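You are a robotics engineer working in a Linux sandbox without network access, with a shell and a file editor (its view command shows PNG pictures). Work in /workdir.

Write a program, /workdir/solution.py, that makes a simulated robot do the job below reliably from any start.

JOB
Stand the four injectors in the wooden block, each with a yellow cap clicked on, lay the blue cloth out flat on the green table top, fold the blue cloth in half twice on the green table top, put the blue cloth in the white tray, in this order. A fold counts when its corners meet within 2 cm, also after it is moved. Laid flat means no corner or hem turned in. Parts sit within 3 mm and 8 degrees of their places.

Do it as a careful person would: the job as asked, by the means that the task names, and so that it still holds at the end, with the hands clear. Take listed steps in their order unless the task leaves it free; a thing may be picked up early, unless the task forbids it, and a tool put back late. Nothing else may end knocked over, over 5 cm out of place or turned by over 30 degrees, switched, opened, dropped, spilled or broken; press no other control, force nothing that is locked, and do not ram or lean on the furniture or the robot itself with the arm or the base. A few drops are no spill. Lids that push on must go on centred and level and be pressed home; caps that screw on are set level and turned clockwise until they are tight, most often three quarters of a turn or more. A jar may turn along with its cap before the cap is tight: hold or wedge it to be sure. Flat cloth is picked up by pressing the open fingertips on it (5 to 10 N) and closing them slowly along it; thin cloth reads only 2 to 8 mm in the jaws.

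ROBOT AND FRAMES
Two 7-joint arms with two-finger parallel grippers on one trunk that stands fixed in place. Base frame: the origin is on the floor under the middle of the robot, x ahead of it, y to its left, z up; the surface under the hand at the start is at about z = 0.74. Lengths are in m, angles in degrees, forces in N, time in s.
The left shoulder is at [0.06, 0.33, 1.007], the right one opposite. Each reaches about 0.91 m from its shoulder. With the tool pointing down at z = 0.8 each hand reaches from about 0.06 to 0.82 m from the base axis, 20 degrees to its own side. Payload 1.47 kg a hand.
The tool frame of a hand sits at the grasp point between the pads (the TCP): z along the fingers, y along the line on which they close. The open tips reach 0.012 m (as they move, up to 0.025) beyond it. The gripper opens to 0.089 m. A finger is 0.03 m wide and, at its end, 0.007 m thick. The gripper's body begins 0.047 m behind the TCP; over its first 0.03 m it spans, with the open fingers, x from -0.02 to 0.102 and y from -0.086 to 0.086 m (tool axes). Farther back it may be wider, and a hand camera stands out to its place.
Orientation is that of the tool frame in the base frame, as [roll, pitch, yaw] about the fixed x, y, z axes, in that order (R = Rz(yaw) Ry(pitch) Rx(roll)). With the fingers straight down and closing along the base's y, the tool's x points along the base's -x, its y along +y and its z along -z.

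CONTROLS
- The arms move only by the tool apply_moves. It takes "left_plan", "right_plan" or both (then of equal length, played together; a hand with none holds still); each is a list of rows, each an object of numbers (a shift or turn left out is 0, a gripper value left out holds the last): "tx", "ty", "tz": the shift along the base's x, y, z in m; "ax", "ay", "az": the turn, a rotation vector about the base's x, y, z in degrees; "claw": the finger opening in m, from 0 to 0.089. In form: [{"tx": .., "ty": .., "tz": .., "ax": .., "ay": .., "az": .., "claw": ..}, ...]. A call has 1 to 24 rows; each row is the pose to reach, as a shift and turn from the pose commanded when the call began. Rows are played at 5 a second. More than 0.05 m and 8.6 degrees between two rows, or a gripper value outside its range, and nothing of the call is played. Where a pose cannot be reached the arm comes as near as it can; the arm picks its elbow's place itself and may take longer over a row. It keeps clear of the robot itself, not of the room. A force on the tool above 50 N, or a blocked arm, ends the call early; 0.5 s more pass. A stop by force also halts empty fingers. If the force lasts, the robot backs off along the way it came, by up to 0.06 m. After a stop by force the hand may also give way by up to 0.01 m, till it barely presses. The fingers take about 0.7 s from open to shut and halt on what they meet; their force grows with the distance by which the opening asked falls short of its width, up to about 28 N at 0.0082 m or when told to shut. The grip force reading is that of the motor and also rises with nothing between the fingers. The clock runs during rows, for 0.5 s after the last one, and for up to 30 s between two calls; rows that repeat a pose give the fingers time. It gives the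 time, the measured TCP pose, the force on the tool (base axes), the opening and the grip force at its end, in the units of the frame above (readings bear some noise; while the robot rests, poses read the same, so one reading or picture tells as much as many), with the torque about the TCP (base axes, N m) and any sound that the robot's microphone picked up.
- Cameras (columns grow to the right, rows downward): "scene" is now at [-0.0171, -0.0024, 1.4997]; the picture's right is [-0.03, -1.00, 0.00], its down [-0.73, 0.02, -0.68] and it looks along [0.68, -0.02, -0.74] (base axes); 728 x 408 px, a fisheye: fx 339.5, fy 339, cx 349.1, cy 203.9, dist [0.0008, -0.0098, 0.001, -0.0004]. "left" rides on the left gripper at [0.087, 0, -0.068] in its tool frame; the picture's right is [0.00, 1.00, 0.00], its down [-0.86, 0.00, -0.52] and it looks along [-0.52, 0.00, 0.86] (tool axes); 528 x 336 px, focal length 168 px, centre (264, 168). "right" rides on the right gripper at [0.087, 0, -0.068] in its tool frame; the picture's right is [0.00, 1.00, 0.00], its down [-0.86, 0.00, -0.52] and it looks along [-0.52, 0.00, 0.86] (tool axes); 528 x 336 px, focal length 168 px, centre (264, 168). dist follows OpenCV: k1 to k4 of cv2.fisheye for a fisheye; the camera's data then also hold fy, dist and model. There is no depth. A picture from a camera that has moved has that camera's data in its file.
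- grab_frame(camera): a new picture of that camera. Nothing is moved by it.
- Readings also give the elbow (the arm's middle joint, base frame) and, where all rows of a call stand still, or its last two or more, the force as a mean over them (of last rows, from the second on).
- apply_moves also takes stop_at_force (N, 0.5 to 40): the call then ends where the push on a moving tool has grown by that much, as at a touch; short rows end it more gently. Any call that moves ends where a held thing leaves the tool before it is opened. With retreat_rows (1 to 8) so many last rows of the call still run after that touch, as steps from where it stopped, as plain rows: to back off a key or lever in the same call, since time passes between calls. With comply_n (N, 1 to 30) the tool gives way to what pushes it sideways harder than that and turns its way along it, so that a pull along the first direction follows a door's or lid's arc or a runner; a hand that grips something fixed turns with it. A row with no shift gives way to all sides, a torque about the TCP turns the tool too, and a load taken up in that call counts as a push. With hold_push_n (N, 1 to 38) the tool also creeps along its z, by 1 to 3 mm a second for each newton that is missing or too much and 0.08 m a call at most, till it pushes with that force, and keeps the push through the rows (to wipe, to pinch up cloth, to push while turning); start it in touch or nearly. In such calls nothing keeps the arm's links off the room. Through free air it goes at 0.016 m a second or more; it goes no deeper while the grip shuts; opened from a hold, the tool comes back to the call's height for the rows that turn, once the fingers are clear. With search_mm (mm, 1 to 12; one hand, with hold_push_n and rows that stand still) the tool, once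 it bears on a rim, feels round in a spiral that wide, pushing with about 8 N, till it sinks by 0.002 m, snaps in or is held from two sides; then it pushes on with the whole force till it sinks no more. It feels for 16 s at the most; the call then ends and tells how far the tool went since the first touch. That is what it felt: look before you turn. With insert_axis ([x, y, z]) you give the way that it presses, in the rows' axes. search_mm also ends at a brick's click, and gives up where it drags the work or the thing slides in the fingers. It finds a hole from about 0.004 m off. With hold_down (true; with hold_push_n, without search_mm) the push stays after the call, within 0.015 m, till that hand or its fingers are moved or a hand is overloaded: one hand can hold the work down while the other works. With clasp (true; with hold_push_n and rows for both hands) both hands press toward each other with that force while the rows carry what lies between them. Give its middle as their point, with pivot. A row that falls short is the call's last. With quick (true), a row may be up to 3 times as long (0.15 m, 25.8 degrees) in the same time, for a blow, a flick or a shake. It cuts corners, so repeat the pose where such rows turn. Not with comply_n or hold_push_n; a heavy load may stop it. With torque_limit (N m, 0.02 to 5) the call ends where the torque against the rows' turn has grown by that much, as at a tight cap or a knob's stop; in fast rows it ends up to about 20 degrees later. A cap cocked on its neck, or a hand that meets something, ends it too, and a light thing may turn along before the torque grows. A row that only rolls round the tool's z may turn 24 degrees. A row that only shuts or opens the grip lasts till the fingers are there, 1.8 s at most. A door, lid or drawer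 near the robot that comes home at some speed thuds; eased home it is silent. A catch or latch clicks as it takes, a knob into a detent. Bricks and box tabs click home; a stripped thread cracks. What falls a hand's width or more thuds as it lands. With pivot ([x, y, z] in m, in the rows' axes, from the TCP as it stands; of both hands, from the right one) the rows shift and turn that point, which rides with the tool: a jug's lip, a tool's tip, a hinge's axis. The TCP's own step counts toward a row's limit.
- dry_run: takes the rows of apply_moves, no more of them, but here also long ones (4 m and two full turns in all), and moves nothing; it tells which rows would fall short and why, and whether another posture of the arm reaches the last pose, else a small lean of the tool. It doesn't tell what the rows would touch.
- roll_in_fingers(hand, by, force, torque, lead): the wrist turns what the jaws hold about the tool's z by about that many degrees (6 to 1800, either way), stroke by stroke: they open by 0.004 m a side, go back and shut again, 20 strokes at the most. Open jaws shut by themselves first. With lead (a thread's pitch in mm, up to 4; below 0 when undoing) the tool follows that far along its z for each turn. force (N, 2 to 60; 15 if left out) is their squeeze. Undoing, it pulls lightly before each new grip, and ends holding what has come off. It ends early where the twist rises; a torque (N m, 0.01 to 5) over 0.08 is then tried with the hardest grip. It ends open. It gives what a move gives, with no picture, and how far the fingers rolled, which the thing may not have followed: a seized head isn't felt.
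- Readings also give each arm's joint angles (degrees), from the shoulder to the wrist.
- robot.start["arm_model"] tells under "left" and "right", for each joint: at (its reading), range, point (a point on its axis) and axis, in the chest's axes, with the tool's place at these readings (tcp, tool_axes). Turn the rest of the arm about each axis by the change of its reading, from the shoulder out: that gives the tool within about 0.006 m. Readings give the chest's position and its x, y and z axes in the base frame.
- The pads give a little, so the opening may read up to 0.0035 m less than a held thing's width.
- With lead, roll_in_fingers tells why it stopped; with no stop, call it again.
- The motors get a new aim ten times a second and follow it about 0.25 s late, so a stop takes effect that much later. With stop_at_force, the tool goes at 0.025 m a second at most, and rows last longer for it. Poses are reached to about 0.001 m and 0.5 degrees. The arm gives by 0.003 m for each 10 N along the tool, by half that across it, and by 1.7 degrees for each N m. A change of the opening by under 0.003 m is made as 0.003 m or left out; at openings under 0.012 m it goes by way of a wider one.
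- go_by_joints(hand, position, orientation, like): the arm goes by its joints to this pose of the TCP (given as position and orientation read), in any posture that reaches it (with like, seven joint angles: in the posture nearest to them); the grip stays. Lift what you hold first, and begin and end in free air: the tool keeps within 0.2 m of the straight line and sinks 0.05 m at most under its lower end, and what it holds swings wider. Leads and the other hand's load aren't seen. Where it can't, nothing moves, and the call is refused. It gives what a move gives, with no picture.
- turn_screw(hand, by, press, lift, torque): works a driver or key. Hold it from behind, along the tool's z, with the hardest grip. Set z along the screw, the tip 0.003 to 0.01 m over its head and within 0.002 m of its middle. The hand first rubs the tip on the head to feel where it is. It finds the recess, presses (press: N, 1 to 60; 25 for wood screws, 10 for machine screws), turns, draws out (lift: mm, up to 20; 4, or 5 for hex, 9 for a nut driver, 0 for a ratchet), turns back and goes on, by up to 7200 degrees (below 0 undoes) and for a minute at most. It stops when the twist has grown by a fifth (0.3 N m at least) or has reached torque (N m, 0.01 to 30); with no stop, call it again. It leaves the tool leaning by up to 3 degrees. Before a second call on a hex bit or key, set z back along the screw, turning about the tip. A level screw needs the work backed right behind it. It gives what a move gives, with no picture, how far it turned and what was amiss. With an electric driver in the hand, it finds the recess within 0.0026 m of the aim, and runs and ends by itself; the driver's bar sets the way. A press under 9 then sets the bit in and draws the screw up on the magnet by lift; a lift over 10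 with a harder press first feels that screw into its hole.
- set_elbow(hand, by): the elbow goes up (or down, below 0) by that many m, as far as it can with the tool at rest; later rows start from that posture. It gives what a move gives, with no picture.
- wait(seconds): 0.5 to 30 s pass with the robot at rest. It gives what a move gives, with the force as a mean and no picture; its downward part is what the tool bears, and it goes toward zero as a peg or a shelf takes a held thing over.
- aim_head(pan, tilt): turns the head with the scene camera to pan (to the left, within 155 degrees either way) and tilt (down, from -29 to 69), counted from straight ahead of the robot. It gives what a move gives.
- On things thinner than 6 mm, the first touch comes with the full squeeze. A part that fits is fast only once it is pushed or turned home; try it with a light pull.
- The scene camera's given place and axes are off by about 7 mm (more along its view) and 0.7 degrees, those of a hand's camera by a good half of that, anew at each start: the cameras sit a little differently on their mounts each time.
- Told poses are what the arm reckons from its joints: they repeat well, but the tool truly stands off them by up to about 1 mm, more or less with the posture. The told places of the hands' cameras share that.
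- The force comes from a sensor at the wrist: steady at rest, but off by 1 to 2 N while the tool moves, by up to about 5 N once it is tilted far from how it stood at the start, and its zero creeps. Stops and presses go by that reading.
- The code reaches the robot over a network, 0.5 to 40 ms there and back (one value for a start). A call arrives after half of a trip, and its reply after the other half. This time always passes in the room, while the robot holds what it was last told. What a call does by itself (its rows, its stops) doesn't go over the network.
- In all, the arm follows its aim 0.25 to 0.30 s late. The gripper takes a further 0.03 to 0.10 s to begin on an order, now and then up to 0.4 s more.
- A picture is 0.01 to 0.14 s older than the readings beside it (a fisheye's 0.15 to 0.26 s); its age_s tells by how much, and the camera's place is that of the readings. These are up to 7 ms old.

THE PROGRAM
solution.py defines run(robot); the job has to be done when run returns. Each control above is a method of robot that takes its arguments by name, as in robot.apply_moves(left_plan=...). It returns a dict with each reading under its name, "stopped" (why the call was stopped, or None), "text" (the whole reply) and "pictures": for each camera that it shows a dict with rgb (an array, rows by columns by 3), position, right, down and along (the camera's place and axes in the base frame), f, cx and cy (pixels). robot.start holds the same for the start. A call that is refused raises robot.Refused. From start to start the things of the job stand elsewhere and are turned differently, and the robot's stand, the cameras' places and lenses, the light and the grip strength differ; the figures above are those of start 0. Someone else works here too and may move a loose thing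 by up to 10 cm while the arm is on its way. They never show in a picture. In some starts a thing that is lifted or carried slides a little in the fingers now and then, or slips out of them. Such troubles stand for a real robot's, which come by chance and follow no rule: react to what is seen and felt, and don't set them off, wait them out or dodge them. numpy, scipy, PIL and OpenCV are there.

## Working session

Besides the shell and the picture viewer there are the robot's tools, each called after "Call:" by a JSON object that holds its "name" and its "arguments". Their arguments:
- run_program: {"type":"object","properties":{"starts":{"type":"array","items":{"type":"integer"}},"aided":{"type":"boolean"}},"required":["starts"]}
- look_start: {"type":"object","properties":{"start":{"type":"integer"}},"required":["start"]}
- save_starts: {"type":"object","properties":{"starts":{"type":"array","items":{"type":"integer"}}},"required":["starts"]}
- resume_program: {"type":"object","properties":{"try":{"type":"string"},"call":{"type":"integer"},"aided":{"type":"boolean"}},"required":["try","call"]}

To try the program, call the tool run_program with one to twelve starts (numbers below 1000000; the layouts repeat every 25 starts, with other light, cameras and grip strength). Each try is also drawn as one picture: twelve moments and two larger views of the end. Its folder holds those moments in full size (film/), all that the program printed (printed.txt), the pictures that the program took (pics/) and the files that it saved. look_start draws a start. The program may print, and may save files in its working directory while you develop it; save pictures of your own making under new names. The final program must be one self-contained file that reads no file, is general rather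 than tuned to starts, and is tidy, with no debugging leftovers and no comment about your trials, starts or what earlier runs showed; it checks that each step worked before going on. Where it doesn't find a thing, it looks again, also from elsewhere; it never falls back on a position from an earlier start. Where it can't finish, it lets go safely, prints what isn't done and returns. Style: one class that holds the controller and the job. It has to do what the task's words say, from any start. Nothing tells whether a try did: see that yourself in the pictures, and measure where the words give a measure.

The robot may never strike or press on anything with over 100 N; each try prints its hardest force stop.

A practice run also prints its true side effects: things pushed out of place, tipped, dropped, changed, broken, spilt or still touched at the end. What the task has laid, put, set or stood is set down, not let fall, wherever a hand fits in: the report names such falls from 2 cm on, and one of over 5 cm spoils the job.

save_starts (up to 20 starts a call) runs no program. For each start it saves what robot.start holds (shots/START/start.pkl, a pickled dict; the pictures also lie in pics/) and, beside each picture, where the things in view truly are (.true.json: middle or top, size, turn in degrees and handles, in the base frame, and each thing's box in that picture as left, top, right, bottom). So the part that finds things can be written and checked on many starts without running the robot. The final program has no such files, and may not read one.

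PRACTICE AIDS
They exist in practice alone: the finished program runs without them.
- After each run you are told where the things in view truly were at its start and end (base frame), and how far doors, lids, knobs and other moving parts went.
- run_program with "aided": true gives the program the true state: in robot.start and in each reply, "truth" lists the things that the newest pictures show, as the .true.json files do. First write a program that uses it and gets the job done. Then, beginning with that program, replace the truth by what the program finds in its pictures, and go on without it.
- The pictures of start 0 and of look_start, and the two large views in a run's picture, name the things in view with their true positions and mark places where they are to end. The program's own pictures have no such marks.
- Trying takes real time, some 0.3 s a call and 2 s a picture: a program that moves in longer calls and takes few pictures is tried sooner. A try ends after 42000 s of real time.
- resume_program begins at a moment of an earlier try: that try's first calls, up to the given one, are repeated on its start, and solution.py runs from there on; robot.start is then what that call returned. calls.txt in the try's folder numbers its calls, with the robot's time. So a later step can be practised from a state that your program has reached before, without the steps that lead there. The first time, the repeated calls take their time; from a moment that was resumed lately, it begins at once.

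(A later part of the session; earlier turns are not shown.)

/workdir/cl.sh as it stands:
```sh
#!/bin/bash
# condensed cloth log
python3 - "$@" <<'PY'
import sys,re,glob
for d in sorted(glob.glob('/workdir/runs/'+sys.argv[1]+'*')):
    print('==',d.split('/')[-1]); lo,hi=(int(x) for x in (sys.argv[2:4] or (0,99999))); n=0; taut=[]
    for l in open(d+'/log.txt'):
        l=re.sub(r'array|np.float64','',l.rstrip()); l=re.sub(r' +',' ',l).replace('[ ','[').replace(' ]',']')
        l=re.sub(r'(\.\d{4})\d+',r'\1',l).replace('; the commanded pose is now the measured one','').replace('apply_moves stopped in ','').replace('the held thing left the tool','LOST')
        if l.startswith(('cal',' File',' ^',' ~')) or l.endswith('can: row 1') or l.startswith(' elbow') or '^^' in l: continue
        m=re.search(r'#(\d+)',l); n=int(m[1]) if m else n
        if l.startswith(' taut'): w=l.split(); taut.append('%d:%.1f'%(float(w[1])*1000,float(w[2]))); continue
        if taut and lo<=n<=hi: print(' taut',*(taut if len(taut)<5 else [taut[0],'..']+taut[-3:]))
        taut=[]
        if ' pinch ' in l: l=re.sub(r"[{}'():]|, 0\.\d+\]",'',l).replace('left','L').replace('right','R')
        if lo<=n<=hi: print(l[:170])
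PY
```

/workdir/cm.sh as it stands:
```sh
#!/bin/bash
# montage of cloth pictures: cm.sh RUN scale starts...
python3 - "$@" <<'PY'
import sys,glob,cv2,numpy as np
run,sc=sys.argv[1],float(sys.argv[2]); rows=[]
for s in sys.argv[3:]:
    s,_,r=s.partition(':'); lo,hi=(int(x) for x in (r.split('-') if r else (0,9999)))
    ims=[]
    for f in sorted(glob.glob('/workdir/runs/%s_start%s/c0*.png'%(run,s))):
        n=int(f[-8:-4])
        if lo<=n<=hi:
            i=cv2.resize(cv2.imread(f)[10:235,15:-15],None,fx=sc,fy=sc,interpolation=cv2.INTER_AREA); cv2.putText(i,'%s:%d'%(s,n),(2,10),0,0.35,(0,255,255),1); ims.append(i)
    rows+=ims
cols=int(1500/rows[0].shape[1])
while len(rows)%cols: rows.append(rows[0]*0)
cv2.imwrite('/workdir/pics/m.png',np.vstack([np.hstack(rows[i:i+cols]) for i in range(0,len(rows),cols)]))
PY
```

```bash
cd /workdir && ./cl.sh 033
```

```text
== 033_start0
spot [0.015 -0.345 -0.012] 0.0200
#69 109s CLOTH 0.216 0.21 0.814 (58,-215,1) (12,-313,1) (-85,-275,61) (-16,-176,1)
 #73 drag ('r', ([-61., -197.]), ([60., 91., 2.]), ([-1.1, -1.4, 6.6]))
#77 128s CLOTH 0.325 0.31 0.808 (171,40,1) (97,-137,1) (37,19,51) (117,99,6)
 #82 drag ('l', ([31., 64.]), ([-143., 143., 3.]), ([0.2, 0.1, 7.4])) ('r', ([96., -104.]), ([144., -140., 1.]), ([-1.8, 1.8, 8.4]))
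#87 153s CLOTH 0.516 0.49 0.787 (116,125,1) (149,-176,1) (25,-2,3) (-29,132,1)
 #92 drag ('l', ([106., 102.]), ([144., 139., 2.]), ([-1.4, -1.9, 8.])) ('r', ([19., -122.]), ([-139., -140., 0.]), ([4.1, 0.8, 8.2]))
#100 182s CLOTH 0.586 0.56 0.765 (153,151,1) (76,-149,1) (-43,12,4) (27,160,2)
 #105 drag ('l', ([-28., 146.]), ([-143., 143., 4.]), ([0.9, -1.7, 4.3])) ('r', ([68., -126.]), ([143., -139., 1.]), ([-2.5, 1.8, 7.9]))
#110 206s CLOTH 0.626 0.6 0.771 (124,146,1) (155,-164,1) (-36,14,5) (-85,166,1)
 #115 drag ('l', ([110., 126.]), ([141., 140., 0.]), ([-5.1, -1.7, 9.1])) ('r', ([-14., -88.]), ([-140., -139., 2.]), ([2. , 1.5, 9.5]))
#123 235s CLOTH 0.524 0.49 0.774 (102,-46,1) (26,-210,1) (-114,-53,4) (-38,92,1)
edges [(4.5, 55), (5.9, 12), (6.6, 46), (7.1, -25)]
 #129 pinch L [-0.081, 0.069, -54, 0.0089, R [0.065, -0.046, 8, 0.003
 taut 88:0.0 91:0.3 93:2.0
#138 262 hang (23,-117,346) (-12,-131,73) (-71,128,83) (14,63,330) w 0.003 0.0022
#140 267 over (-115,-116,86) (-171,-134,-185) (-210,132,-173) (-125,63,68) w 0.003 0.0022
laid True
#156 294s CLOTH 0.727 0.7 0.771 (159,-117,18) (-143,-109,1) (-51,145,1) (159,53,3)
 #161 drag ('l', ([147., 99.]), ([143., 139., 2.]), ([-0.2, -2.9, 8.])) ('r', ([-126., -96.]), ([-139., -139., 2.]), ([1.2, 3.4, 9.3]))
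#175 330s CLOTH 0.741 0.71 0.771 (169,-96,5) (-129,-139,1) (-56,118,1) (163,90,4)
 #181 drag ('l', ([-98., 93.]), ([-141., 141., 3.]), ([0.9, -1.8, 6.5])) ('r', ([152., -84.]), ([144., -140., 1.]), ([0.5, 2.7, 8.6]))
#189 359s CLOTH 0.824 0.79 0.76 (158,-153,4) (-148,-124,1) (-125,184,1) (122,18,2)
edges [(0.8, -96), (1.2, 70), (1.5, 175), (4.0, 0)]
 #195 pinch L [0.131, -0.13 , 312, 0.0022, R [-0.124, -0.103, 41, 0.0022
 taut 117:0.0 .. 124:0.2 126:0.6 128:3.0
#206 396 hang (24,150,344) (19,-137,322) (3,-146,63) (-19,155,73) w 0.0022 0.0019
#208 400 over (-114,150,83) (-119,-137,61) (-168,-153,-194) (-189,157,-183) w 0.0022 0.0019
laid True
#224 428s CLOTH 0.972 0.94 0.758 (154,161,17) (164,-145,3) (-135,-171,1) (-145,142,1)
#230 436s CLOTH 0.974 0.94 0.758 (154,161,17) (164,-145,3) (-135,-171,1) (-145,142,1)
 #236 pinch L [0.007, 0.132, -89, 0.003, R [0.014, -0.138, -89, 0.003
#248 487s CLOTH 0.533 0.51 0.756 (-39,160,1) (5,-123,1) (-35,-163,1) (-40,151,3)
 #254 pinch L [0.018, -0.001, -2, 0.0033
#256 511 up2 (-47,8,25) (-24,7,29) (-34,-16,40) (-36,10,42) w 0.0033 0.0884
#258 517 laid2 (-65,-108,5) (-52,-114,1) (-65,-93,3) (0,-24,1) w 0.0033 0.0884
#268 536s CLOTH 0.291 0.27 0.766 (-65,-108,5) (-52,-114,1) (-65,-94,3) (0,-24,1)
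#272 546 retake (-65,-108,5) (-52,-114,1) (-65,-94,3) (0,-24,1) w 0.0451 0.0884
 retake 4 0.0015
#277 551 lift (-63,-111,5) (-50,-117,1) (-64,-97,3) (2,-27,1) w 0.0011 0.0884
#279 556 intray (169,179,19) (182,175,24) (167,201,8) (175,197,5) w 0.0011 0.0884
#284 564s CLOTH 0.299 0.28 0.764 (169,179,19) (182,175,24) (167,201,8) (175,197,5)
DONE 284 564.4 852.7107
== 033_start1
spot [0.01 -0.325 -0.012] 0.0400
#66 102s CLOTH 0.301 0.29 0.798 (29,-242,1) (-11,-352,1) (-147,-328,1) (-159,-234,1)
 #71 drag ('r', ([-84., -241.]), ([60., 90., 2.]), ([-1.2, -1.4, 6.1]))
#75 122s CLOTH 0.677 0.66 0.776 (179,51,1) (57,-195,1) (-140,-191,9) (-74,69,1)
 #80 drag ('l', ([-109., -79.]), ([-138., 48., 1.]), ([6. , -4.1, 6.8])) ('r', ([106., -83.]), ([140., -51., 2.]), ([-7.1, -0.6, 10.2]))
#85 150s CLOTH 0.785 0.76 0.771 (202,46,1) (77,-167,2) (-200,-44,-15) (-30,155,1)
 #90 drag ('l', ([91., 105.]), ([52., 138., 2.]), ([-0.5, -3.6, 7.4])) ('r', ([-30., -97.]), ([-48., -138., 3.]), ([2.7, 6.3, 9.2]))
#95 175s CLOTH 0.841 0.83 0.76 (174,87,1) (60,-202,2) (-196,-82,-41) (-71,139,1)
 #100 drag ('l', ([-63., 118.]), ([-65., 140., 3.]), ([0.1, -2.3, 8.5])) ('r', ([52., -182.]), ([67., -143., 2.]), ([-0.3, -1.5, 4.2]))
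#105 199s CLOTH 0.882 0.86 0.762 (174,88,1) (67,-193,1) (-195,-87,-38) (-75,164,1)
 #110 drag ('l', ([154., 78.]), ([144., 67., 2.]), ([-0.5, 1.4, 7.2])) ('r', ([-166., -91.]), ([-143., -67., 2.]), ([-1.4, -1.2, 5.]))
#118 231s CLOTH 0.880 0.86 0.762 (173,86,1) (65,-194,1) (-194,-87,-33) (-75,164,1)
edges [(1.9, -21), (2.9, 157), (3.1, -111), (3.9, 73)]
 #124 pinch L [0.142, 0.072, 26, 0.0024, R [0.053, -0.163, 288, 0.0
 #131 pinch R [0.056, -0.162, 288, 0.0024
 taut 117:0.0 120:0.1 123:1.6
#140 277 hang (20,151,347) (27,-145,320) (-7,-159,94) (-33,137,83) w 0.0024 0.0024
#142 282 over (-118,151,87) (-111,-144,59) (-174,-168,-162) (-190,136,-176) w 0.0024 0.0024
laid True
#158 309s CLOTH 0.900 0.87 0.766 (164,150,18) (167,-143,2) (-106,-181,11) (-138,126,1)
 #163 drag ('l', ([145., 124.]), ([143., 140., 2.]), ([-0.2, -2.6, 8.])) ('r', ([-96., -165.]), ([-141., -143., 2.]), ([-0.2, -3. , 9.9]))
#177 345s CLOTH 0.962 0.92 0.76 (159,166,9) (164,-141,1) (-150,-157,5) (-143,131,1)
 #182 drag ('l', ([-125., 118.]), ([-140., 140., 3.]), ([1.1, -2.8, 9.8])) ('r', ([145., -128.]), ([143., -141., 1.]), ([-0.2, 1. , 7.7]))
#190 373s CLOTH 1.048 1.0 0.749 (155,161,7) (159,-155,1) (-158,-155,9) (-159,157,1)
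edges [(0.7, -90), (0.8, 0), (1.1, 180), (1.1, 91)]
 #196 pinch L [0.001, 0.14 , -91, 0.0027, R [-0.002, -0.136, -91, 0.0027
#209 427s CLOTH 0.534 0.5 0.749 (-36,158,1) (-41,-156,1) (-43,-158,7) (-41,156,9)
 #215 pinch L [0.04 , -0.001, 0, 0.0065
#217 451 up2 (-12,20,1) (-29,-10,33) (-38,-24,43) (-13,35,36) w 0.0065 0.0883
#219 456 laid2 (-44,-140,4) (-61,-110,4) (-77,-99,8) (-70,-90,2) w 0.0059 0.0883
#229 475s CLOTH 0.280 0.26 0.773 (-45,-140,4) (-61,-110,4) (-77,-99,8) (-70,-90,2)
#233 485 retake (-45,-140,4) (-61,-110,4) (-77,-99,8) (-70,-90,2) w 0.0448 0.0883
 retake 4 0.0027
#238 490 lift (-37,-121,4) (-54,-92,4) (-69,-82,8) (-64,-73,2) w 0.0027 0.0883
#241 497 intray (208,208,26) (193,231,10) (178,240,14) (179,243,7) w 0.0027 0.0883
#246 505s CLOTH 0.301 0.27 0.775 (208,208,26) (193,231,10) (178,240,14) (179,242,7)
DONE 246 504.6 754.2290
== 033_start2
spot [0.01 -0.325 -0.012] 0.0400
#67 102s CLOTH 0.253 0.25 0.798 (80,-284,18) (24,-361,1) (-87,-353,1) (-44,-222,2)
 #72 drag ('r', ([-86., -244.]), ([60., 90., 0.]), ([-1.1, -1.5, 6.5]))
#76 122s CLOTH 0.709 0.69 0.77 (117,-203,1) (-12,-281,1) (-106,-82,1) (101,108,1)
 #81 drag ('l', ([-66., 5.]), ([-140., 141., 2.]), ([1.7, -1.7, 7.5])) ('r', ([90., -204.]), ([142., -143., -0.]), ([-3.3, -2.7, 7.5]))
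#86 148s CLOTH 0.682 0.67 0.766 (60,-89,1) (-78,-153,1) (-177,103,-67) (44,203,1)
 #89 STOP row 6 (left hand): the force on the tool passed its limit at 50 N (the readings are from after the stop)
 #89 TEXT stops so far: 1, the hardest at 50 N
 #90 TEXT stops so far: 1, the hardest at 50 N
 #91 TEXT stops so far: 1, the hardest at 50 N
 #91 drag ('l', ([30., 187.]), ([142., 142., 1.]), ([-2.2, 3.1, 7.5])) ('r', ([-132., -39.]), ([-140., -140., 2.]), ([0.6, 2.8, 9.7]))
 #92 TEXT stops so far: 1, the hardest at 50 N
 #93 TEXT stops so far: 1, the hardest at 50 N
 #94 TEXT stops so far: 1, the hardest at 50 N
 #95 TEXT stops so far: 1, the hardest at 50 N
#96 174s CLOTH 0.704 0.7 0.765 (70,-101,1) (-54,-231,1) (-169,-42,-118) (-74,177,1)
 #97 TEXT stops so far: 1, the hardest at 50 N
 #98 TEXT stops so far: 1, the hardest at 50 N
 #99 TEXT stops so far: 1, the hardest at 50 N
 #100 TEXT stops so far: 1, the hardest at 50 N
 #101 TEXT stops so far: 1, the hardest at 50 N
 #101 drag ('l', ([-158., 82.]), ([-142., 140., 1.]), ([0.7, -4.7, 8.4])) ('r', ([11., -113.]), ([142., -140., 1.]), ([-2.3, 1.4, 10.2]))
 #102 TEXT stops so far: 1, the hardest at 50 N
 #103 TEXT stops so far: 1, the hardest at 50 N
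 #104 TEXT stops so far: 1, the hardest at 50 N
 #105 TEXT stops so far: 1, the hardest at 50 N
#106 199s CLOTH 0.716 0.7 0.772 (172,-98,1) (58,-247,1) (-188,-54,-2) (-35,123,1)
 #107 TEXT stops so far: 1, the hardest at 50 N
 #108 TEXT stops so far: 1, the hardest at 50 N
 #109 TEXT stops so far: 1, the hardest at 50 N
 #110 TEXT stops so far: 1, the hardest at 50 N
 #111 TEXT stops so far: 1, the hardest at 50 N
 #111 drag ('l', ([68., 15.]), ([144., 138., 2.]), ([-0.2, -2.5, 10.6])) ('r', ([-68., -127.]), ([-141., -142., 1.]), ([2.9, -0.9, 8.]))
 #112 TEXT stops so far: 1, the hardest at 50 N
 #113 TEXT stops so far: 1, the hardest at 50 N
 #114 TEXT stops so far: 1, the hardest at 50 N
 #115 TEXT stops so far: 1, the hardest at 50 N
 #117 TEXT stops so far: 1, the hardest at 50 N
 #118 TEXT stops so far: 1, the hardest at 50 N
#119 229s CLOTH 0.946 0.92 0.761 (256,28,1) (65,-186,1) (-164,11,1) (27,223,1)
edges [(1.5, -130), (2.3, -41), (3.3, 49), (3.3, 139)]
 #120 TEXT stops so far: 1, the hardest at 50 N
 #121 TEXT stops so far: 1, the hardest at 50 N
 #122 TEXT stops so far: 1, the hardest at 50 N
 #123 TEXT stops so far: 1, the hardest at 50 N
 #124 TEXT stops so far: 1, the hardest at 50 N
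 #125 TEXT stops so far: 1, the hardest at 50 N
 #125 pinch L [0.22 , 0.033, 355, 0.0028, R [0.064, -0.149, 96, 0.002
 #126 TEXT stops so far: 1, the hardest at 50 N
 #127 TEXT stops so far: 1, the hardest at 50 N
 #128 TEXT stops so far: 1, the hardest at 50 N
 #129 TEXT stops so far: 1, the hardest at 50 N
 #130 TEXT stops so far: 1, the hardest at 50 N
 #131 TEXT stops so far: 1, the hardest at 50 N
 taut 114:0.0
 #132 TEXT stops so far: 1, the hardest at 50 N
 taut 117:1.0
#133 257 hang (22,142,352) (16,-145,348) (19,-117,45) (-9,163,85) w 0.0024 0.002
 #134 TEXT stops so far: 1, the hardest at 50 N
#135 262 over (-114,143,94) (-121,-144,89) (-162,-144,-200) (-166,162,-173) w 0.0024 0.002
 #136 TEXT stops so far: 1, the hardest at 50 N
laid True
 #137 TEXT stops so far: 1, the hardest at 50 N
 #138 TEXT stops so far: 1, the hardest at 50 N
 #139 TEXT stops so far: 1, the hardest at 50 N
 #140 TEXT stops so far: 1, the hardest at 50 N
 #141 TEXT stops so far: 1, the hardest at 50 N
 #143 TEXT stops so far: 1, the hardest at 50 N
 #144 TEXT stops so far: 1, the hardest at 50 N
 #146 TEXT stops so far: 1, the hardest at 50 N
 #147 TEXT stops so far: 1, the hardest at 50 N
 #149 TEXT stops so far: 1, the hardest at 50 N
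 #150 TEXT stops so far: 1, the hardest at 50 N
#151 289s CLOTH 0.934 0.9 0.762 (161,142,20) (175,-147,9) (-132,-185,1) (-142,129,1)
 #152 TEXT stops so far: 1, the hardest at 50 N
 #153 TEXT stops so far: 1, the hardest at 50 N
 #154 TEXT stops so far: 1, the hardest at 50 N
 #155 TEXT stops so far: 1, the hardest at 50 N
 #156 TEXT stops so far: 1, the hardest at 50 N
 #156 drag ('l', ([132., 113.]), ([144., 139., 2.]), ([-0.5, -2.4, 9.1])) ('r', ([-119., -164.]), ([-142., -142., 2.]), ([0.7, -1.4, 7.1]))
 #157 TEXT stops so far: 1, the hardest at 50 N
 #158 TEXT stops so far: 1, the hardest at 50 N
 #159 TEXT stops so far: 1, the hardest at 50 N
 #160 TEXT stops so far: 1, the hardest at 50 N
 #162 TEXT stops so far: 1, the hardest at 50 N
 #163 TEXT stops so far: 1, the hardest at 50 N
 #165 TEXT stops so far: 1, the hardest at 50 N
 #166 TEXT stops so far: 1, the hardest at 50 N
 #168 TEXT stops so far: 1, the hardest at 50 N
 #169 TEXT stops so far: 1, the hardest at 50 N
#170 324s CLOTH 0.929 0.9 0.757 (175,165,4) (165,-132,2) (-144,-153,1) (-137,151,1)
 #171 TEXT stops so far: 1, the hardest at 50 N
 #172 TEXT stops so far: 1, the hardest at 50 N
 #173 TEXT stops so far: 1, the hardest at 50 N
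 #174 TEXT stops so far: 1, the hardest at 50 N
 #175 TEXT stops so far: 1, the hardest at 50 N
 #175 drag ('l', ([-120., 137.]), ([-141., 142., 2.]), ([1.8, 0.1, 6.4])) ('r', ([147., -115.]), ([144., -140., 1.]), ([-0.4, 2.3, 8.4]))
 #176 TEXT stops so far: 1, the hardest at 50 N
 #177 TEXT stops so far: 1, the hardest at 50 N
 #178 TEXT stops so far: 1, the hardest at 50 N
 #179 TEXT stops so far: 1, the hardest at 50 N
 #181 TEXT stops so far: 1, the hardest at 50 N
 #182 TEXT stops so far: 1, the hardest at 50 N
#183 351s CLOTH 1.027 1.0 0.746 (162,156,5) (160,-161,1) (-153,-160,1) (-156,155,1)
edges [(0.9, 90), (1.0, -1), (1.2, -90), (1.2, -179)]
 #184 TEXT stops so far: 1, the hardest at 50 N
 #185 TEXT stops so far: 1, the hardest at 50 N
 #186 TEXT stops so far: 1, the hardest at 50 N
 #187 TEXT stops so far: 1, the hardest at 50 N
 #188 TEXT stops so far: 1, the hardest at 50 N
 #189 TEXT stops so far: 1, the hardest at 50 N
 #189 pinch L [0.003, 0.138, -89, 0.0024, R [0.006, -0.139, -89, 0.0024
 #190 TEXT stops so far: 1, the hardest at 50 N
 #191 TEXT stops so far: 1, the hardest at 50 N
 #192 TEXT stops so far: 1, the hardest at 50 N
 #193 TEXT stops so far: 1, the hardest at 50 N
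 #194 TEXT stops so far: 1, the hardest at 50 N
 #195 TEXT stops so far: 1, the hardest at 50 N
 #196 TEXT stops so far: 1, the hardest at 50 N
 #197 TEXT stops so far: 1, the hardest at 50 N
 #199 TEXT stops so far: 1, the hardest at 50 N
 #200 TEXT stops so far: 1, the hardest at 50 N
#201 400s CLOTH 0.529 0.5 0.749 (-41,156,1) (-40,-157,1) (-42,-159,3) (-43,156,3)
 #202 TEXT stops so far: 1, the hardest at 50 N
 #203 TEXT stops so far: 1, the hardest at 50 N
 #204 TEXT stops so far: 1, the hardest at 50 N
 #205 TEXT stops so far: 1, the hardest at 50 N
 #206 TEXT stops so far: 1, the hardest at 50 N
 #207 TEXT stops so far: 1, the hardest at 50 N
 #207 pinch L [0.019, 0.002, 0, 0.0043
 #208 TEXT stops so far: 1, the hardest at 50 N
#209 424 up2 (-44,10,44) (-40,0,42) (-44,2,45) (-48,24,54) w 0.0043 0.0888
 #210 TEXT stops so far: 1, the hardest at 50 N
#211 429 laid2 (-68,-79,1) (-67,-93,1) (-67,-93,3) (-65,-64,3) w 0.0043 0.0888
 #212 TEXT stops so far: 1, the hardest at 50 N
 #213 TEXT stops so far: 1, the hardest at 50 N
 #214 TEXT stops so far: 1, the hardest at 50 N
 #215 TEXT stops so far: 1, the hardest at 50 N
 #216 TEXT stops so far: 1, the hardest at 50 N
 #217 TEXT stops so far: 1, the hardest at 50 N
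 #219 TEXT stops so far: 1, the hardest at 50 N
 #220 TEXT stops so far: 1, the hardest at 50 N
#221 448s CLOTH 0.261 0.26 0.766 (-68,-80,1) (-67,-94,1) (-67,-94,3) (-64,-65,4)
 #222 TEXT stops so far: 1, the hardest at 50 N
 #223 TEXT stops so far: 1, the hardest at 50 N
 #224 TEXT stops so far: 1, the hardest at 50 N
#225 458 retake (-68,-80,1) (-67,-94,1) (-67,-94,3) (-64,-65,4) w 0.0448 0.0888
 #226 TEXT stops so far: 1, the hardest at 50 N
 #227 TEXT stops so far: 1, the hardest at 50 N
 #228 TEXT stops so far: 1, the hardest at 50 N
 retake 8 0.0036
 #229 TEXT stops so far: 1, the hardest at 50 N
#230 463 lift (-70,-58,3) (-69,-72,1) (-69,-72,3) (-67,-46,4) w 0.0036 0.0888
 #231 TEXT stops so far: 1, the hardest at 50 N
 #232 TEXT stops so far: 1, the hardest at 50 N
#233 469 intray (179,259,13) (177,250,13) (177,249,14) (178,258,6) w 0.0036 0.0888
 #234 TEXT stops so far: 1, the hardest at 50 N
 #235 TEXT stops so far: 1, the hardest at 50 N
 #236 TEXT stops so far: 1, the hardest at 50 N
< truncated lines 243-260 >
...14 , 284, 0.0022
 taut 101:0.0 .. 116:0.1 119:0.2 122:1.2
#140 269 hang (23,146,344) (32,-138,330) (30,-122,44) (-59,143,78) w 0.0029 0.0022
#142 274 over (-114,146,85) (-104,-137,71) (-165,-145,-198) (-196,164,-179) w 0.0029 0.0022
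laid True
#158 300s CLOTH 0.956 0.93 0.76 (158,147,17) (168,-154,9) (-133,-181,1) (-145,134,1)
 #163 drag ('l', ([129., 112.]), ([144., 139., 4.]), ([-1.2, -2.1, 9.2])) ('r', ([-120., -161.]), ([-142., -142., 3.]), ([1.9, 0.1, 5.5]))
#177 336s CLOTH 0.980 0.96 0.752 (176,168,4) (163,-146,5) (-146,-149,1) (-135,157,1)
 #182 drag ('l', ([-119., 142.]), ([-140., 142., 3.]), ([2.3, -0.4, 6.9])) ('r', ([151., -130.]), ([145., -140., 6.]), ([2.2, 2.7, 8.4]))
#190 364s CLOTH 1.032 1.0 0.746 (161,160,3) (156,-158,3) (-157,-157,1) (-157,157,1)
edges [(0.3, -91), (0.6, -1), (0.7, 180), (0.9, 90)]
 #196 pinch L [0.004, 0.14 , -91, 0.0025, R [-0.002, -0.136, -91, 0.0025
#208 412s CLOTH 0.531 0.51 0.752 (-86,161,1) (-92,-155,1) (-92,-159,3) (-91,156,8)
 #214 pinch L [-0.009, 0.002, 0, 0.0119
 #221 pinch L [-0.009, 0.004, 0, 0.014
 #228 pinch L [-0.008, -0.001, 0, 0.0119
#238 475s CLOTH 0.295 0.28 0.783 (-82,105,1) (-87,-75,1) (-87,-75,3) (-84,91,7)
Traceback (most recent call last):
TypeError: 'NoneType' object is not subscriptable

== 033_start6
spot [0.02 -0.33 -0.012] 0.0400
#68 105s CLOTH 0.300 0.29 0.795 (54,-316,5) (-5,-373,1) (-105,-338,1) (-164,-242,1)
 #73 drag ('r', ([-147., -259.]), ([61., 92., 6.]), ([-2.5, -3.6, 9.5]))
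#80 130s CLOTH 0.786 0.76 0.776 (148,-176,1) (19,-286,2) (-137,-98,1) (71,125,1)
 #86 drag ('l', ([-65., -4.]), ([-141., 140., 2.]), ([1.9, -1.9, 8.])) ('r', ([112., -180.]), ([142., -143., 1.]), ([-2.9, -2.7, 6.2]))
#92 162s CLOTH 0.790 0.77 0.775 (101,-87,1) (-54,-168,2) (-187,71,-44) (30,215,1)
 #95 STOP row 6 (left hand): the force on the tool passed its limit at 50 N (the readings are from after the stop)
 #95 TEXT stops so far: 1, the hardest at 50 N
 #96 TEXT stops so far: 1, the hardest at 50 N
 #97 TEXT stops so far: 1, the hardest at 50 N
 #97 drag ('l', ([23., 189.]), ([54., 175., 1.]), ([1. , -0.3, 0.9])) ('r', ([-116., -58.]), ([-141., -142., 4.]), ([0.5, 0. , 5.6]))
 #98 TEXT stops so far: 1, the hardest at 50 N
 #99 TEXT stops so far: 1, the hardest at 50 N
 #100 TEXT stops so far: 1, the hardest at 50 N
 #101 TEXT stops so far: 1, the hardest at 50 N
#102 186s CLOTH 0.833 0.82 0.762 (119,-85,1) (-58,-239,2) (-185,-28,-96) (-50,180,1)
 #103 TEXT stops so far: 1, the hardest at 50 N
 #104 TEXT stops so far: 1, the hardest at 50 N
 #105 TEXT stops so far: 1, the hardest at 50 N
 #106 TEXT stops so far: 1, the hardest at 50 N
 #107 TEXT stops so far: 1, the hardest at 50 N
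 #108 TEXT stops so far: 1, the hardest at 50 N
 #108 drag ('l', ([-167., 63.]), ([-143., 140., 1.]), ([-2.6, -4.2, 9.4])) ('r', ([34., -118.]), ([142., -141., 2.]), ([-3.7, 1.1, 9.8]))
 #109 TEXT stops so far: 1, the hardest at 50 N
 #110 TEXT stops so far: 1, the hardest at 50 N
 #111 TEXT stops so far: 1, the hardest at 50 N
 #112 TEXT stops so far: 1, the hardest at 50 N
 #113 TEXT stops so far: 1, the hardest at 50 N
 #115 TEXT stops so far: 1, the hardest at 50 N
 #116 TEXT stops so far: 1, the hardest at 50 N
#117 220s CLOTH 0.887 0.86 0.766 (219,-91,1) (40,-256,2) (-188,-55,1) (20,153,1)
 #118 TEXT stops so far: 1, the hardest at 50 N
 #119 TEXT stops so far: 1, the hardest at 50 N
 #120 TEXT stops so far: 1, the hardest at 50 N
 #121 TEXT stops so far: 1, the hardest at 50 N
 #122 TEXT stops so far: 1, the hardest at 50 N
 #122 drag ('l', ([98., 26.]), ([144., 139., 2.]), ([-0.1, -3.2, 10.2])) ('r', ([-65., -139.]), ([-143., -142., 3.]), ([1. , -0.8, 3.8]))
 #123 TEXT stops so far: 1, the hardest at 50 N
 #124 TEXT stops so far: 1, the hardest at 50 N
 #125 TEXT stops so far: 1, the hardest at 50 N
 #126 TEXT stops so far: 1, the hardest at 50 N
 #128 TEXT stops so far: 1, the hardest at 50 N
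 #129 TEXT stops so far: 1, the hardest at 50 N
 #130 TEXT stops so far: 1, the hardest at 50 N
#131 251s CLOTH 0.986 0.96 0.753 (270,35,1) (60,-188,1) (-162,16,1) (41,229,1)
edges [(1.9, -44), (2.4, 50), (2.5, -133), (3.1, 138)]
 #132 TEXT stops so far: 1, the hardest at 50 N
 #133 TEXT stops so far: 1, the hardest at 50 N
 #134 TEXT stops so far: 1, the hardest at 50 N
 #135 TEXT stops so far: 1, the hardest at 50 N
 #136 TEXT stops so far: 1, the hardest at 50 N
 #137 TEXT stops so far: 1, the hardest at 50 N
 #138 TEXT stops so far: 1, the hardest at 50 N
 #138 pinch L [0.235, 0.033, 357, 0.0029, R [0.057, -0.155, 88, 0.0
 #139 TEXT stops so far: 1, the hardest at 50 N
 #140 TEXT stops so far: 1, the hardest at 50 N
 #141 TEXT stops so far: 1, the hardest at 50 N
 #142 TEXT stops so far: 1, the hardest at 50 N
 #143 TEXT stops so far: 1, the hardest at 50 N
 #144 TEXT stops so far: 1, the hardest at 50 N
 #145 TEXT stops so far: 1, the hardest at 50 N
 #145 pinch R [0.055, -0.155, 88, 0.0023
 #146 TEXT stops so far: 1, the hardest at 50 N
 #147 TEXT stops so far: 1, the hardest at 50 N
 #148 TEXT stops so far: 1, the hardest at 50 N
 #149 TEXT stops so far: 1, the hardest at 50 N
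 #150 TEXT stops so far: 1, the hardest at 50 N
 #151 TEXT stops so far: 1, the hardest at 50 N
 taut 118:0.0
 #152 TEXT stops so far: 1, the hardest at 50 N
 taut 121:-0.0
 #153 TEXT stops so far: 1, the hardest at 50 N
 taut 124:0.1
 #154 TEXT stops so far: 1, the hardest at 50 N
 taut 127:0.8
 #155 TEXT stops so far: 1, the hardest at 50 N
 taut 130:1.9
#156 297 hang (26,155,329) (26,-136,305) (15,-145,77) (1,146,74) w 0.0031 0.0023
 #157 TEXT stops so far: 1, the hardest at 50 N
#158 302 over (-113,155,70) (-113,-138,44) (-168,-163,-169) (-177,148,-183) w 0.0031 0.0023
 #159 TEXT stops so far: 1, the hardest at 50 N
laid True
 #160 TEXT stops so far: 1, the hardest at 50 N
 #161 TEXT stops so far: 1, the hardest at 50 N
 #162 TEXT stops so far: 1, the hardest at 50 N
 #163 TEXT stops so far: 1, the hardest at 50 N
 #164 TEXT stops so far: 1, the hardest at 50 N
 #165 TEXT stops so far: 1, the hardest at 50 N
 #166 TEXT stops so far: 1, the hardest at 50 N
 #167 TEXT stops so far: 1, the hardest at 50 N
#168 324s CLOTH 0.916 0.89 0.76 (163,155,1) (148,-133,1) (-114,-182,1) (-142,132,1)
 #169 TEXT stops so far: 1, the hardest at 50 N
 #170 TEXT stops so far: 1, the hardest at 50 N
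 #171 TEXT stops so far: 1, the hardest at 50 N
 #172 TEXT stops so far: 1, the hardest at 50 N
 #173 TEXT stops so far: 1, the hardest at 50 N
 #174 TEXT stops so far: 1, the hardest at 50 N
 #174 drag ('l', ([143., 139.]), ([143., 139., 2.]), ([0.2, -2.1, 7.6])) ('r', ([-103., -163.]), ([-143., -143., 5.]), ([-1.4, -1.3, 7.9]))
 #175 TEXT stops so far: 1, the hardest at 50 N
 #176 TEXT stops so far: 1, the hardest at 50 N
 #177 TEXT stops so far: 1, the hardest at 50 N
 #178 TEXT stops so far: 1, the hardest at 50 N
 #179 TEXT stops so far: 1, the hardest at 50 N
 #180 TEXT stops so far: 1, the hardest at 50 N
 #182 TEXT stops so far: 1, the hardest at 50 N
 #183 TEXT stops so far: 1, the hardest at 50 N
 #184 TEXT stops so far: 1, the hardest at 50 N
#185 355s CLOTH 0.961 0.93 0.759 (162,157,1) (159,-145,8) (-152,-158,1) (-142,136,1)
 #186 TEXT stops so far: 1, the hardest at 50 N
 #187 TEXT stops so far: 1, the hardest at 50 N
 #188 TEXT stops so far: 1, the hardest at 50 N
 #189 TEXT stops so far: 1, the hardest at 50 N
 #190 TEXT stops so far: 1, the hardest at 50 N
 #191 TEXT stops so far: 1, the hardest at 50 N
 #192 TEXT stops so far: 1, the hardest at 50 N
 #192 drag ('l', ([-125., 121.]), ([-142., 141., 2.]), ([1.7, -1.8, 6.2])) ('r', ([142., -133.]), ([144., -140., 1.]), ([-2.3, 2.3, 9.3]))
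 #193 TEXT stops so far: 1, the hardest at 50 N
 #194 TEXT stops so far: 1, the hardest at 50 N
 #195 TEXT stops so far: 1, the hardest at 50 N
 #196 TEXT stops so far: 1, the hardest at 50 N
 #197 TEXT stops so far: 1, the hardest at 50 N
 #198 TEXT stops so far: 1, the hardest at 50 N
 #200 TEXT stops so far: 1, the hardest at 50 N
 #201 TEXT stops so far: 1, the hardest at 50 N
 #202 TEXT stops so far: 1, the hardest at 50 N
 #203 TEXT stops so far: 1, the hardest at 50 N
#204 392s CLOTH 1.042 1.0 0.747 (157,159,1) (160,-153,7) (-154,-159,1) (-158,155,1)
edges [(0.5, 1), (0.9, -89), (1.1, 90), (1.6, -179)]
 #205 TEXT stops so far: 1, the hardest at 50 N
 #206 TEXT stops so far: 1, the hardest at 50 N
 #207 TEXT stops so far: 1, the hardest at 50 N
 #208 TEXT stops so far: 1, the hardest at 50 N
 #209 TEXT stops so far: 1, the hardest at 50 N
 #210 TEXT stops so far: 1, the hardest at 50 N
 #211 TEXT stops so far: 1, the hardest at 50 N
 #212 TEXT stops so far: 1, the hardest at 50 N
 #212 pinch L [-0.001, 0.138, -89, 0.0029, R [0.004, -0.137, -89, 0.0029
 #213 TEXT stops so far: 1, the hardest at 50 N
 #214 TEXT stops so far: 1, the hardest at 50 N
 #215 TEXT stops so far: 1, the hardest at 50 N
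 #216 TEXT stops so far: 1, the hardest at 50 N
 #217 TEXT stops so far: 1, the hardest at 50 N
 #218 TEXT stops so far: 1, the hardest at 50 N
 #219 TEXT stops so far: 1, the hardest at 50 N
 #220 TEXT stops so far: 1, the hardest at 50 N
 #221 TEXT stops so far: 1, the hardest at 50 N
 #222 TEXT stops so far: 1, the hardest at 50 N
 #224 TEXT stops so far: 1, the hardest at 50 N
 #225 TEXT stops so far: 1, the hardest at 50 N
 #226 TEXT stops so far: 1, the hardest at 50 N
 #227 TEXT stops so far: 1, the hardest at 50 N
#228 448s CLOTH 0.530 0.53 0.747 (-40,158,3) (-40,-156,1) (-40,-158,3) (-41,157,4)
 #229 TEXT stops so far: 1, the hardest at 50 N
 #230 TEXT stops so far: 1, the hardest at 50 N
 #231 TEXT stops so far: 1, the hardest at 50 N
 #232 TEXT stops so far: 1, the hardest at 50 N
 #233 TEXT stops so far: 1, the hardest at 50 N
 #234 TEXT stops so far: 1, the hardest at 50 N
 #235 TEXT stops so far: 1, the hardest at 50 N
 #235 pinch L [0.019, -0. , -1, 0.0083
 #236 TEXT stops so far: 1, the hardest at 50 N
#237 469 up2 (-47,19,46) (0,6,19) (-35,9,41) (-35,27,45) w 0.0083 0.0884
 #238 TEXT stops so far: 1, the hardest at 50 N
#239 475 laid2 (-85,-76,1) (-16,-104,1) (-60,-96,1) (-57,-46,2) w 0.0083 0.0884
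 #240 TEXT stops so far: 1, the hardest at 50 N
 #241 TEXT stops so far: 1, the hardest at 50 N
 #242 TEXT stops so far: 1, the hardest at 50 N
 #243 TEXT stops so far: 1, the hardest at 50 N
 #244 TEXT stops so far: 1, the hardest at 50 N
 #245 TEXT stops so far: 1, the hardest at 50 N
 #246 TEXT stops so far: 1, the hardest at 50 N
 #247 TEXT stops so far: 1, the hardest at 50 N
 #248 TEXT stops so far: 1, the hardest at 50 N
 #250 TEXT stops so far: 1, the hardest at 50 N
 #251 TEXT stops so far: 1, the hardest at 50 N
 #252 TEXT stops so far: 1, the hardest at 50 N
 #253 TEXT stops so far: 1, the hardest at 50 N
#254 499s CLOTH 0.279 0.27 0.768 (-86,-76,1) (-17,-104,1) (-60,-97,1) (-57,-46,2)
 #255 TEXT stops so far: 1, the hardest at 50 N
 #256 TEXT stops so far: 1, the hardest at 50 N
 #257 TEXT stops so far: 1, the hardest at 50 N
 #258 TEXT stops so far: 1, the hardest at 50 N
#259 510 retake (-86,-76,1) (-17,-104,1) (-60,-97,1) (-57,-46,2) w 0.0452 0.0884
 #260 TEXT stops so far: 1, the hardest at 50 N
 #261 TEXT stops so far: 1, the hardest at 50 N
 #262 TEXT stops so far: 1, the hardest at 50 N
 retake 0 0.0039
 #263 TEXT stops so far: 1, the hardest at 50 N
#264 519 lift (-78,-66,2) (-5,-85,1) (-49,-82,1) (-49,-31,1) w 0.0036 0.0884
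 #265 TEXT stops so far: 1, the hardest at 50 N
#266 524 intray (162,237,8) (220,216,5) (189,230,9) (196,231,7) w 0.0039 0.0884
 #267 TEXT stops so far: 1, the hardest at 50 N
 #268 TEXT stops so far: 1, the hardest at 50 N
 #269 TEXT stops so far: 1, the hardest at 50 N
 #270 TEXT stops so far: 1, the hardest at 50 N
 #271 TEXT stops so far: 1, the hardest at 50 N
 #272 TEXT stops so far: 1, the hardest at 50 N
#273 535s CLOTH 0.296 0.28 0.771 (162,237,7) (220,215,5) (189,229,7) (196,230,6)
DONE 273 534.7 806.2226
== 033_start7
spot [0.015 -0.34 -0.012] 0.0249
#67 104s CLOTH 0.241 0.24 0.811 (50,-297,1) (-3,-400,1) (-127,-339,1) (-5,-283,46)
 #72 drag ('r', ([-43., -279.]), ([60., 90., 3.]), ([-0.6, -2.1, 7.4]))
#76 124s CLOTH 0.469 0.46 0.788 (176,-9,1) (43,-150,1) (-118,-69,1) (97,74,19)
 #81 drag ('l', ([-63., 14.]), ([-141., 51., 1.]), ([1.9, -0.8, 7.])) ('r', ([153., -6.]), ([144., -49., 2.]), ([0.8, 2.1, 6.9]))
#86 150s CLOTH 0.714 0.69 0.777 (168,-54,1) (44,-165,1) (-198,-25,-13) (34,136,1)
 #91 drag ('l', ([27., 151.]), ([52., 142., 3.]), ([-1.6, 0.3, 6.6])) ('r', ([34., -134.]), ([-49., -141., 2.]), ([2.1, 1. , 8.]))
#96 173s CLOTH 0.757 0.73 0.775 (169,-56,1) (-49,-177,1) (-201,13,-28) (56,133,1)
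 #101 drag ('l', ([-82., 99.]), ([-64., 139., 3.]), ([-0.2, -4.3, 9.])) ('r', ([32., -107.]), ([66., -137., 2.]), ([-2.6, 4.7, 10.]))
#106 196s CLOTH 0.853 0.83 0.77 (185,-72,1) (-11,-212,1) (-188,39,0) (70,142,1)
 #111 drag ('l', ([117., 45.]), ([140., 60., 2.]), ([-6.3, -3.6, 10.3])) ('r', ([-105., -44.]), ([-138., -64., 1.]), ([4.4, 3.5, 6.3]))
#119 228s CLOTH 0.960 0.93 0.757 (227,-39,1) (-27,-212,1) (-195,30,-16) (71,144,1)
edges [(1.5, -56), (3.2, -149), (3.8, 35), (3.9, 116)]
 #125 pinch L [0.194, -0.031, 347, 0.0025, R [-0.022, -0.178, 76, 0.0
 #132 pinch R [-0.024, -0.177, 76, 0.0025
 taut 117:0.0 .. 123:0.1 126:0.2 129:1.1
#143 277 hang (26,152,339) (24,-139,300) (15,-145,80) (-23,146,72) w 0.0025 0.0025
#145 282 over (-111,152,79) (-115,-138,41) (-151,-165,-167) (-175,139,-189) w 0.0025 0.0025
laid True
#161 309s CLOTH 0.938 0.91 0.759 (159,159,9) (171,-108,3) (-111,-183,1) (-149,129,1)
 #166 drag ('l', ([139., 132.]), ([143., 141., 2.]), ([-0.7, -2.2, 7.7])) ('r', ([-99., -162.]), ([-142., -143., 3.]), ([2.2, 0. , 6.3]))
#180 344s CLOTH 0.979 0.95 0.751 (162,169,5) (159,-136,4) (-148,-157,1) (-147,149,1)
 #185 drag ('l', ([-128., 135.]), ([-141., 142., 2.]), ([1.3, -0.3, 6.7])) ('r', ([139., -124.]), ([143., -139., 1.]), ([-1.3, 2.9, 9.7]))
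#193 371s CLOTH 1.031 1.0 0.747 (160,158,6) (160,-155,6) (-153,-160,1) (-157,154,1)
edges [(0.4, 0), (0.8, -89), (0.9, 90), (1.3, -179)]
 #199 pinch L [0.003, 0.137, -90, 0.0025, R [0.003, -0.138, -90, 0.0025
#211 417s CLOTH 0.535 0.53 0.752 (-40,158,1) (-39,-156,1) (-42,-157,2) (-42,157,2)
 #217 pinch L [0.039, 0.001, 0, 0.0043
#219 442 up2 (-25,18,38) (22,6,24) (-24,-10,38) (-19,24,41) w 0.0043 0.0887
#221 447 laid2 (-70,-95,7) (-25,-119,4) (-66,-104,10) (-62,-93,4) w 0.0043 0.0887
#231 465s CLOTH 0.266 0.26 0.765 (-70,-94,7) (-25,-118,4) (-66,-103,10) (-62,-93,4)
#236 481 retake (-70,-94,7) (-25,-118,4) (-66,-103,10) (-62,-93,4) w 0.0453 0.0887
 retake 24 0.0025
#241 486 lift (-72,-90,11) (-36,-109,8) (-73,-75,1) (-66,-89,5) w 0.0025 0.0887
#243 492 intray (159,229,7) (184,201,10) (165,254,5) (163,220,5) w 0.0025 0.0887
#248 500s CLOTH 0.285 0.28 0.768 (159,228,7) (184,201,10) (165,254,5) (163,220,5)
DONE 248 499.6 715.9134
```

```bash
cd /workdir && cat dev/dbg.py dev/tcommon.py
```

```text
import time, pickle, builtins, os
np.set_printoptions(precision=4,suppress=True,linewidth=200,legacy='1.25')
_log=open('log.txt','w')
def print(*a,**k): builtins.print(*a,file=_log,flush=True,**k)
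START=int(os.getcwd().split('start')[-1]) if 'start' in os.getcwd() else 0
DEBUG=1
class Dbg(Job):
    truth=None; n=0; limit=900; dumps=0
    def call(s,name,**k):
        s.n+=1
        if s.n>s.limit: raise RuntimeError('call limit')
        o=Job.call(s,name,**k)
        if o.get('truth'):
            s.truth=o['truth']
            for t in s.truth: s.seen[t['name'],tuple(t.get('centre',()))]=t
        if o.get('stopped') and not k.get('stop_at_force'): print('  #%d STOP'%s.n,name,o['stopped'])
        for line in o['text'].split('\n'):
            if line.strip() and line!='taken' and not line.startswith(('stopped in','left_','right_','clock','chest','head pan','left joints','right joints','truth')): print('  #%d TEXT'%s.n,line[:300])
        return o
    def follow(s,paths,**k):
        ok=Job.follow(s,paths,**k)
        if not ok and not s.state.get('stopped') and max(np.linalg.norm(s.position(h)-(p[-1][0] if isinstance(p[-1],tuple) else p[-1])) for h,p in paths.items())>0.012:
            for h in paths: print('  #%d SHORT'%s.n,h,paths[h][-1][0],s.position(h),s.joints(h))
        return ok
    def true(s,n): return [t for t in (s.truth or s.robot.start.get('truth') or []) if t['name']==n]
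    def survey(s):
        Job.survey(s); sc=s.scene; b=sc.boxes['board'].top
        T=[t for t in s.seen.values()] if s.truth else []
        I=lambda v:'(%s)'%','.join('%d'%round(x) for x in v)
        out=[]
        for t in sc.things:
            if t.seat[0]=='loose':
                e=''
                c=[x for x in T if t.kind in x['name'] and 'board' not in x['name']]
                if c:
                    x=min(c,key=lambda x:np.linalg.norm(t.place-x['centre'])); d=np.linalg.norm(t.place-x['centre'])
                    if 0.03>d>0.0045: e+='!err%d'%(d*1000)
                    if abs(np.degrees(np.arccos(np.clip(t.axis[2],-1,1)))-x['tilt'])>12 and d<0.03: e+='!tilt%d'%x['tilt']
                out.append(t.kind[0]+I((t.place-b)*1000)+('^' if t.axis[2]>.9 else 'v' if t.axis[2]<-.9 else '%d'%bearing(t.axis))+e)
        print('#%d S%d blk%s%.0f'%(s.n,len(sc.views),I((sc.boxes['block'].top-b)[:2]*1000),sc.boxes['block'].yaw),''.join(t.kind[0]+t.seat[0][0]+str(t.seat[1]) for t in sc.things if t.seat[0]!='loose'),*out)
        if s.dumps<getattr(s,'maxdumps',0) or len(sc.things)!=8 and s.dumps<3:
            s.dumps+=1; pickle.dump(dict(pics=[v.picture for v in sc.views],mount=s.mounts['left'],gain=s.gains['left'],truth=T,boxes=sc.boxes,edges=sc.edges,area=sc.area,heaps=sc.heaps,things=sc.things),open('survey%d.pkl'%s.n,'wb'))
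        s.seen={}; s.save()
    def save(s):
        sc=Record(**{k:v for k,v in vars(s.scene).items() if k!='views'})
        pickle.dump(dict({k:v for k,v in vars(s).items() if k not in ('robot','state','scene','seen','truth','n','limit','cloth')},scene=sc),open('st%d.pkl'%s.n,'wb'))
    def load(s,f): vars(s).update(pickle.load(open('/workdir/runs/'+f+'.pkl','rb')))
    def take(s,p):
        A=lambda m:'(%d,%d,%d)'%tuple(Rotation.from_matrix(m@DOWN).as_euler('ZYX',degrees=True).round()); I=lambda v:'(%s)'%','.join('%d'%round(x*1000) for x in v); b=s.scene.boxes['board'].top
        print('  #%d TAKE'%s.n,p.thing.kind[0]+I(p.thing.place-b),'c%.1f'%p.cost,A(p.axes),'->',A(p.axes_there),I(p.goal.place-b),'E'*p.hold.endwise,I([p.hold.along,p.hold.local[0],p.hold.opening]))
        return Job.take(s,p)
    seen={}
    def pic(s,c): return s.call('grab_frame',camera=c)['pictures'][c]
    def see_cloth(s,*a,**k):
        c=Job.see_cloth(s,*a,**k); t=s.true('blue cloth'); I=lambda v:'(%s)'%','.join('%d'%round(x*1000) for x in v)
        print('#%d %.0fs CLOTH %.3f'%(s.n,s.state['clock'],c.share),*([t[0]['lies_open'],t[0]['top_z']]+[I(k-s.spot) for k in t[0]['own_corners']] if t else []))
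        g=level_grid(s.spot,(0.25,0.3),0.002); im=from_above(c.views[-1],g)[0].clip(0,255).astype(np.uint8).copy(); P=lambda p:tuple(int(x) for x in ((np.array(p)-g[0,0])[1::-1]/0.002).round())
        for k,a in sharp_tips(c): cv2.circle(im,P(k),2,(255,255,0) if a<120 else (0,0,0),1)
        for k in (t[0]['own_corners'] if t else []): cv2.circle(im,P(k),1,(255,0,0),-1)
        cv2.imwrite('c%04d.png'%s.n,im[::-1,::-1,::-1]); s.save()
        return c
    def cl(s,tag='',cam='scene'):
        s.pic(cam)
        for c in s.true('blue cloth'):
            print('#%d %.0f %s'%(s.n,s.state['clock'],tag),*['(%s)'%','.join('%d'%round(x*1000) for x in k-s.spot) for k in c['own_corners']],'w',s.width('left'),s.width('right'))
            return np.array(c['own_corners'])
def spread(k): return max(np.linalg.norm(a-b) for a in k for b in k)
import pickle,time,sys,glob
exec(''.join(open(p).read() for p in sorted(glob.glob('/workdir/dev/0[0-9]_*.py'))))
np.set_printoptions(precision=3,suppress=True,linewidth=200)
E=pickle.load(open('/workdir/data/E.pkl','rb'))
def load(s):
    D=pickle.load(open('/workdir/data/d%d.pkl'%s,'rb')); V={}
    for t,p in D.items():
        v=make_view(p,E[s,p['hand']]); V[t]=v
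    for h in HANDS:
        c=np.median(np.vstack([v.rgb[is_green(v.rgb)&v.free] for t,v in V.items() if t.startswith('cal_'+h)]),axis=0)
        for t,v in V.items():
            if D[t]['hand']==h: V[t]=make_view(D[t],E[s,h],np.array([86,110,90],np.float32)/c)
    T={}
    for p in D.values():
        for t in p['truth']: T[(t['name'],tuple(t.get('centre',t.get('top'))))]=t
    return V,list(T.values())
def tile(ims,cols,sc=1,name='/workdir/pics/m.png'):
    ims=[np.clip(i if i.ndim==3 else np.dstack([i]*3),0,255).astype(np.uint8) for i in ims]
    ims=[cv2.resize(i,None,fx=sc,fy=sc,interpolation=cv2.INTER_CUBIC) for i in ims]
    H=max(i.shape[0] for i in ims);W=max(i.shape[1] for i in ims)
    ims=[np.pad(i,((0,H-i.shape[0]),(0,W-i.shape[1]),(0,0))) for i in ims]
    while len(ims)%cols: ims.append(ims[0]*0)
    cv2.imwrite(name,np.vstack([np.hstack(ims[i:i+cols]) for i in range(0,len(ims),cols)])[...,::-1])
```

```bash
cd /workdir && sed -i "s/'right joints','truth'))/'right joints','truth','stops so far'))/" dev/dbg.py && sed -i "s/ or '^^' in l: continue/ or '^^' in l or 'stops so far' in l: continue/" cl.sh && ./cm.sh 033 0.75 0 1 2 4
```

```text
(no output)
```

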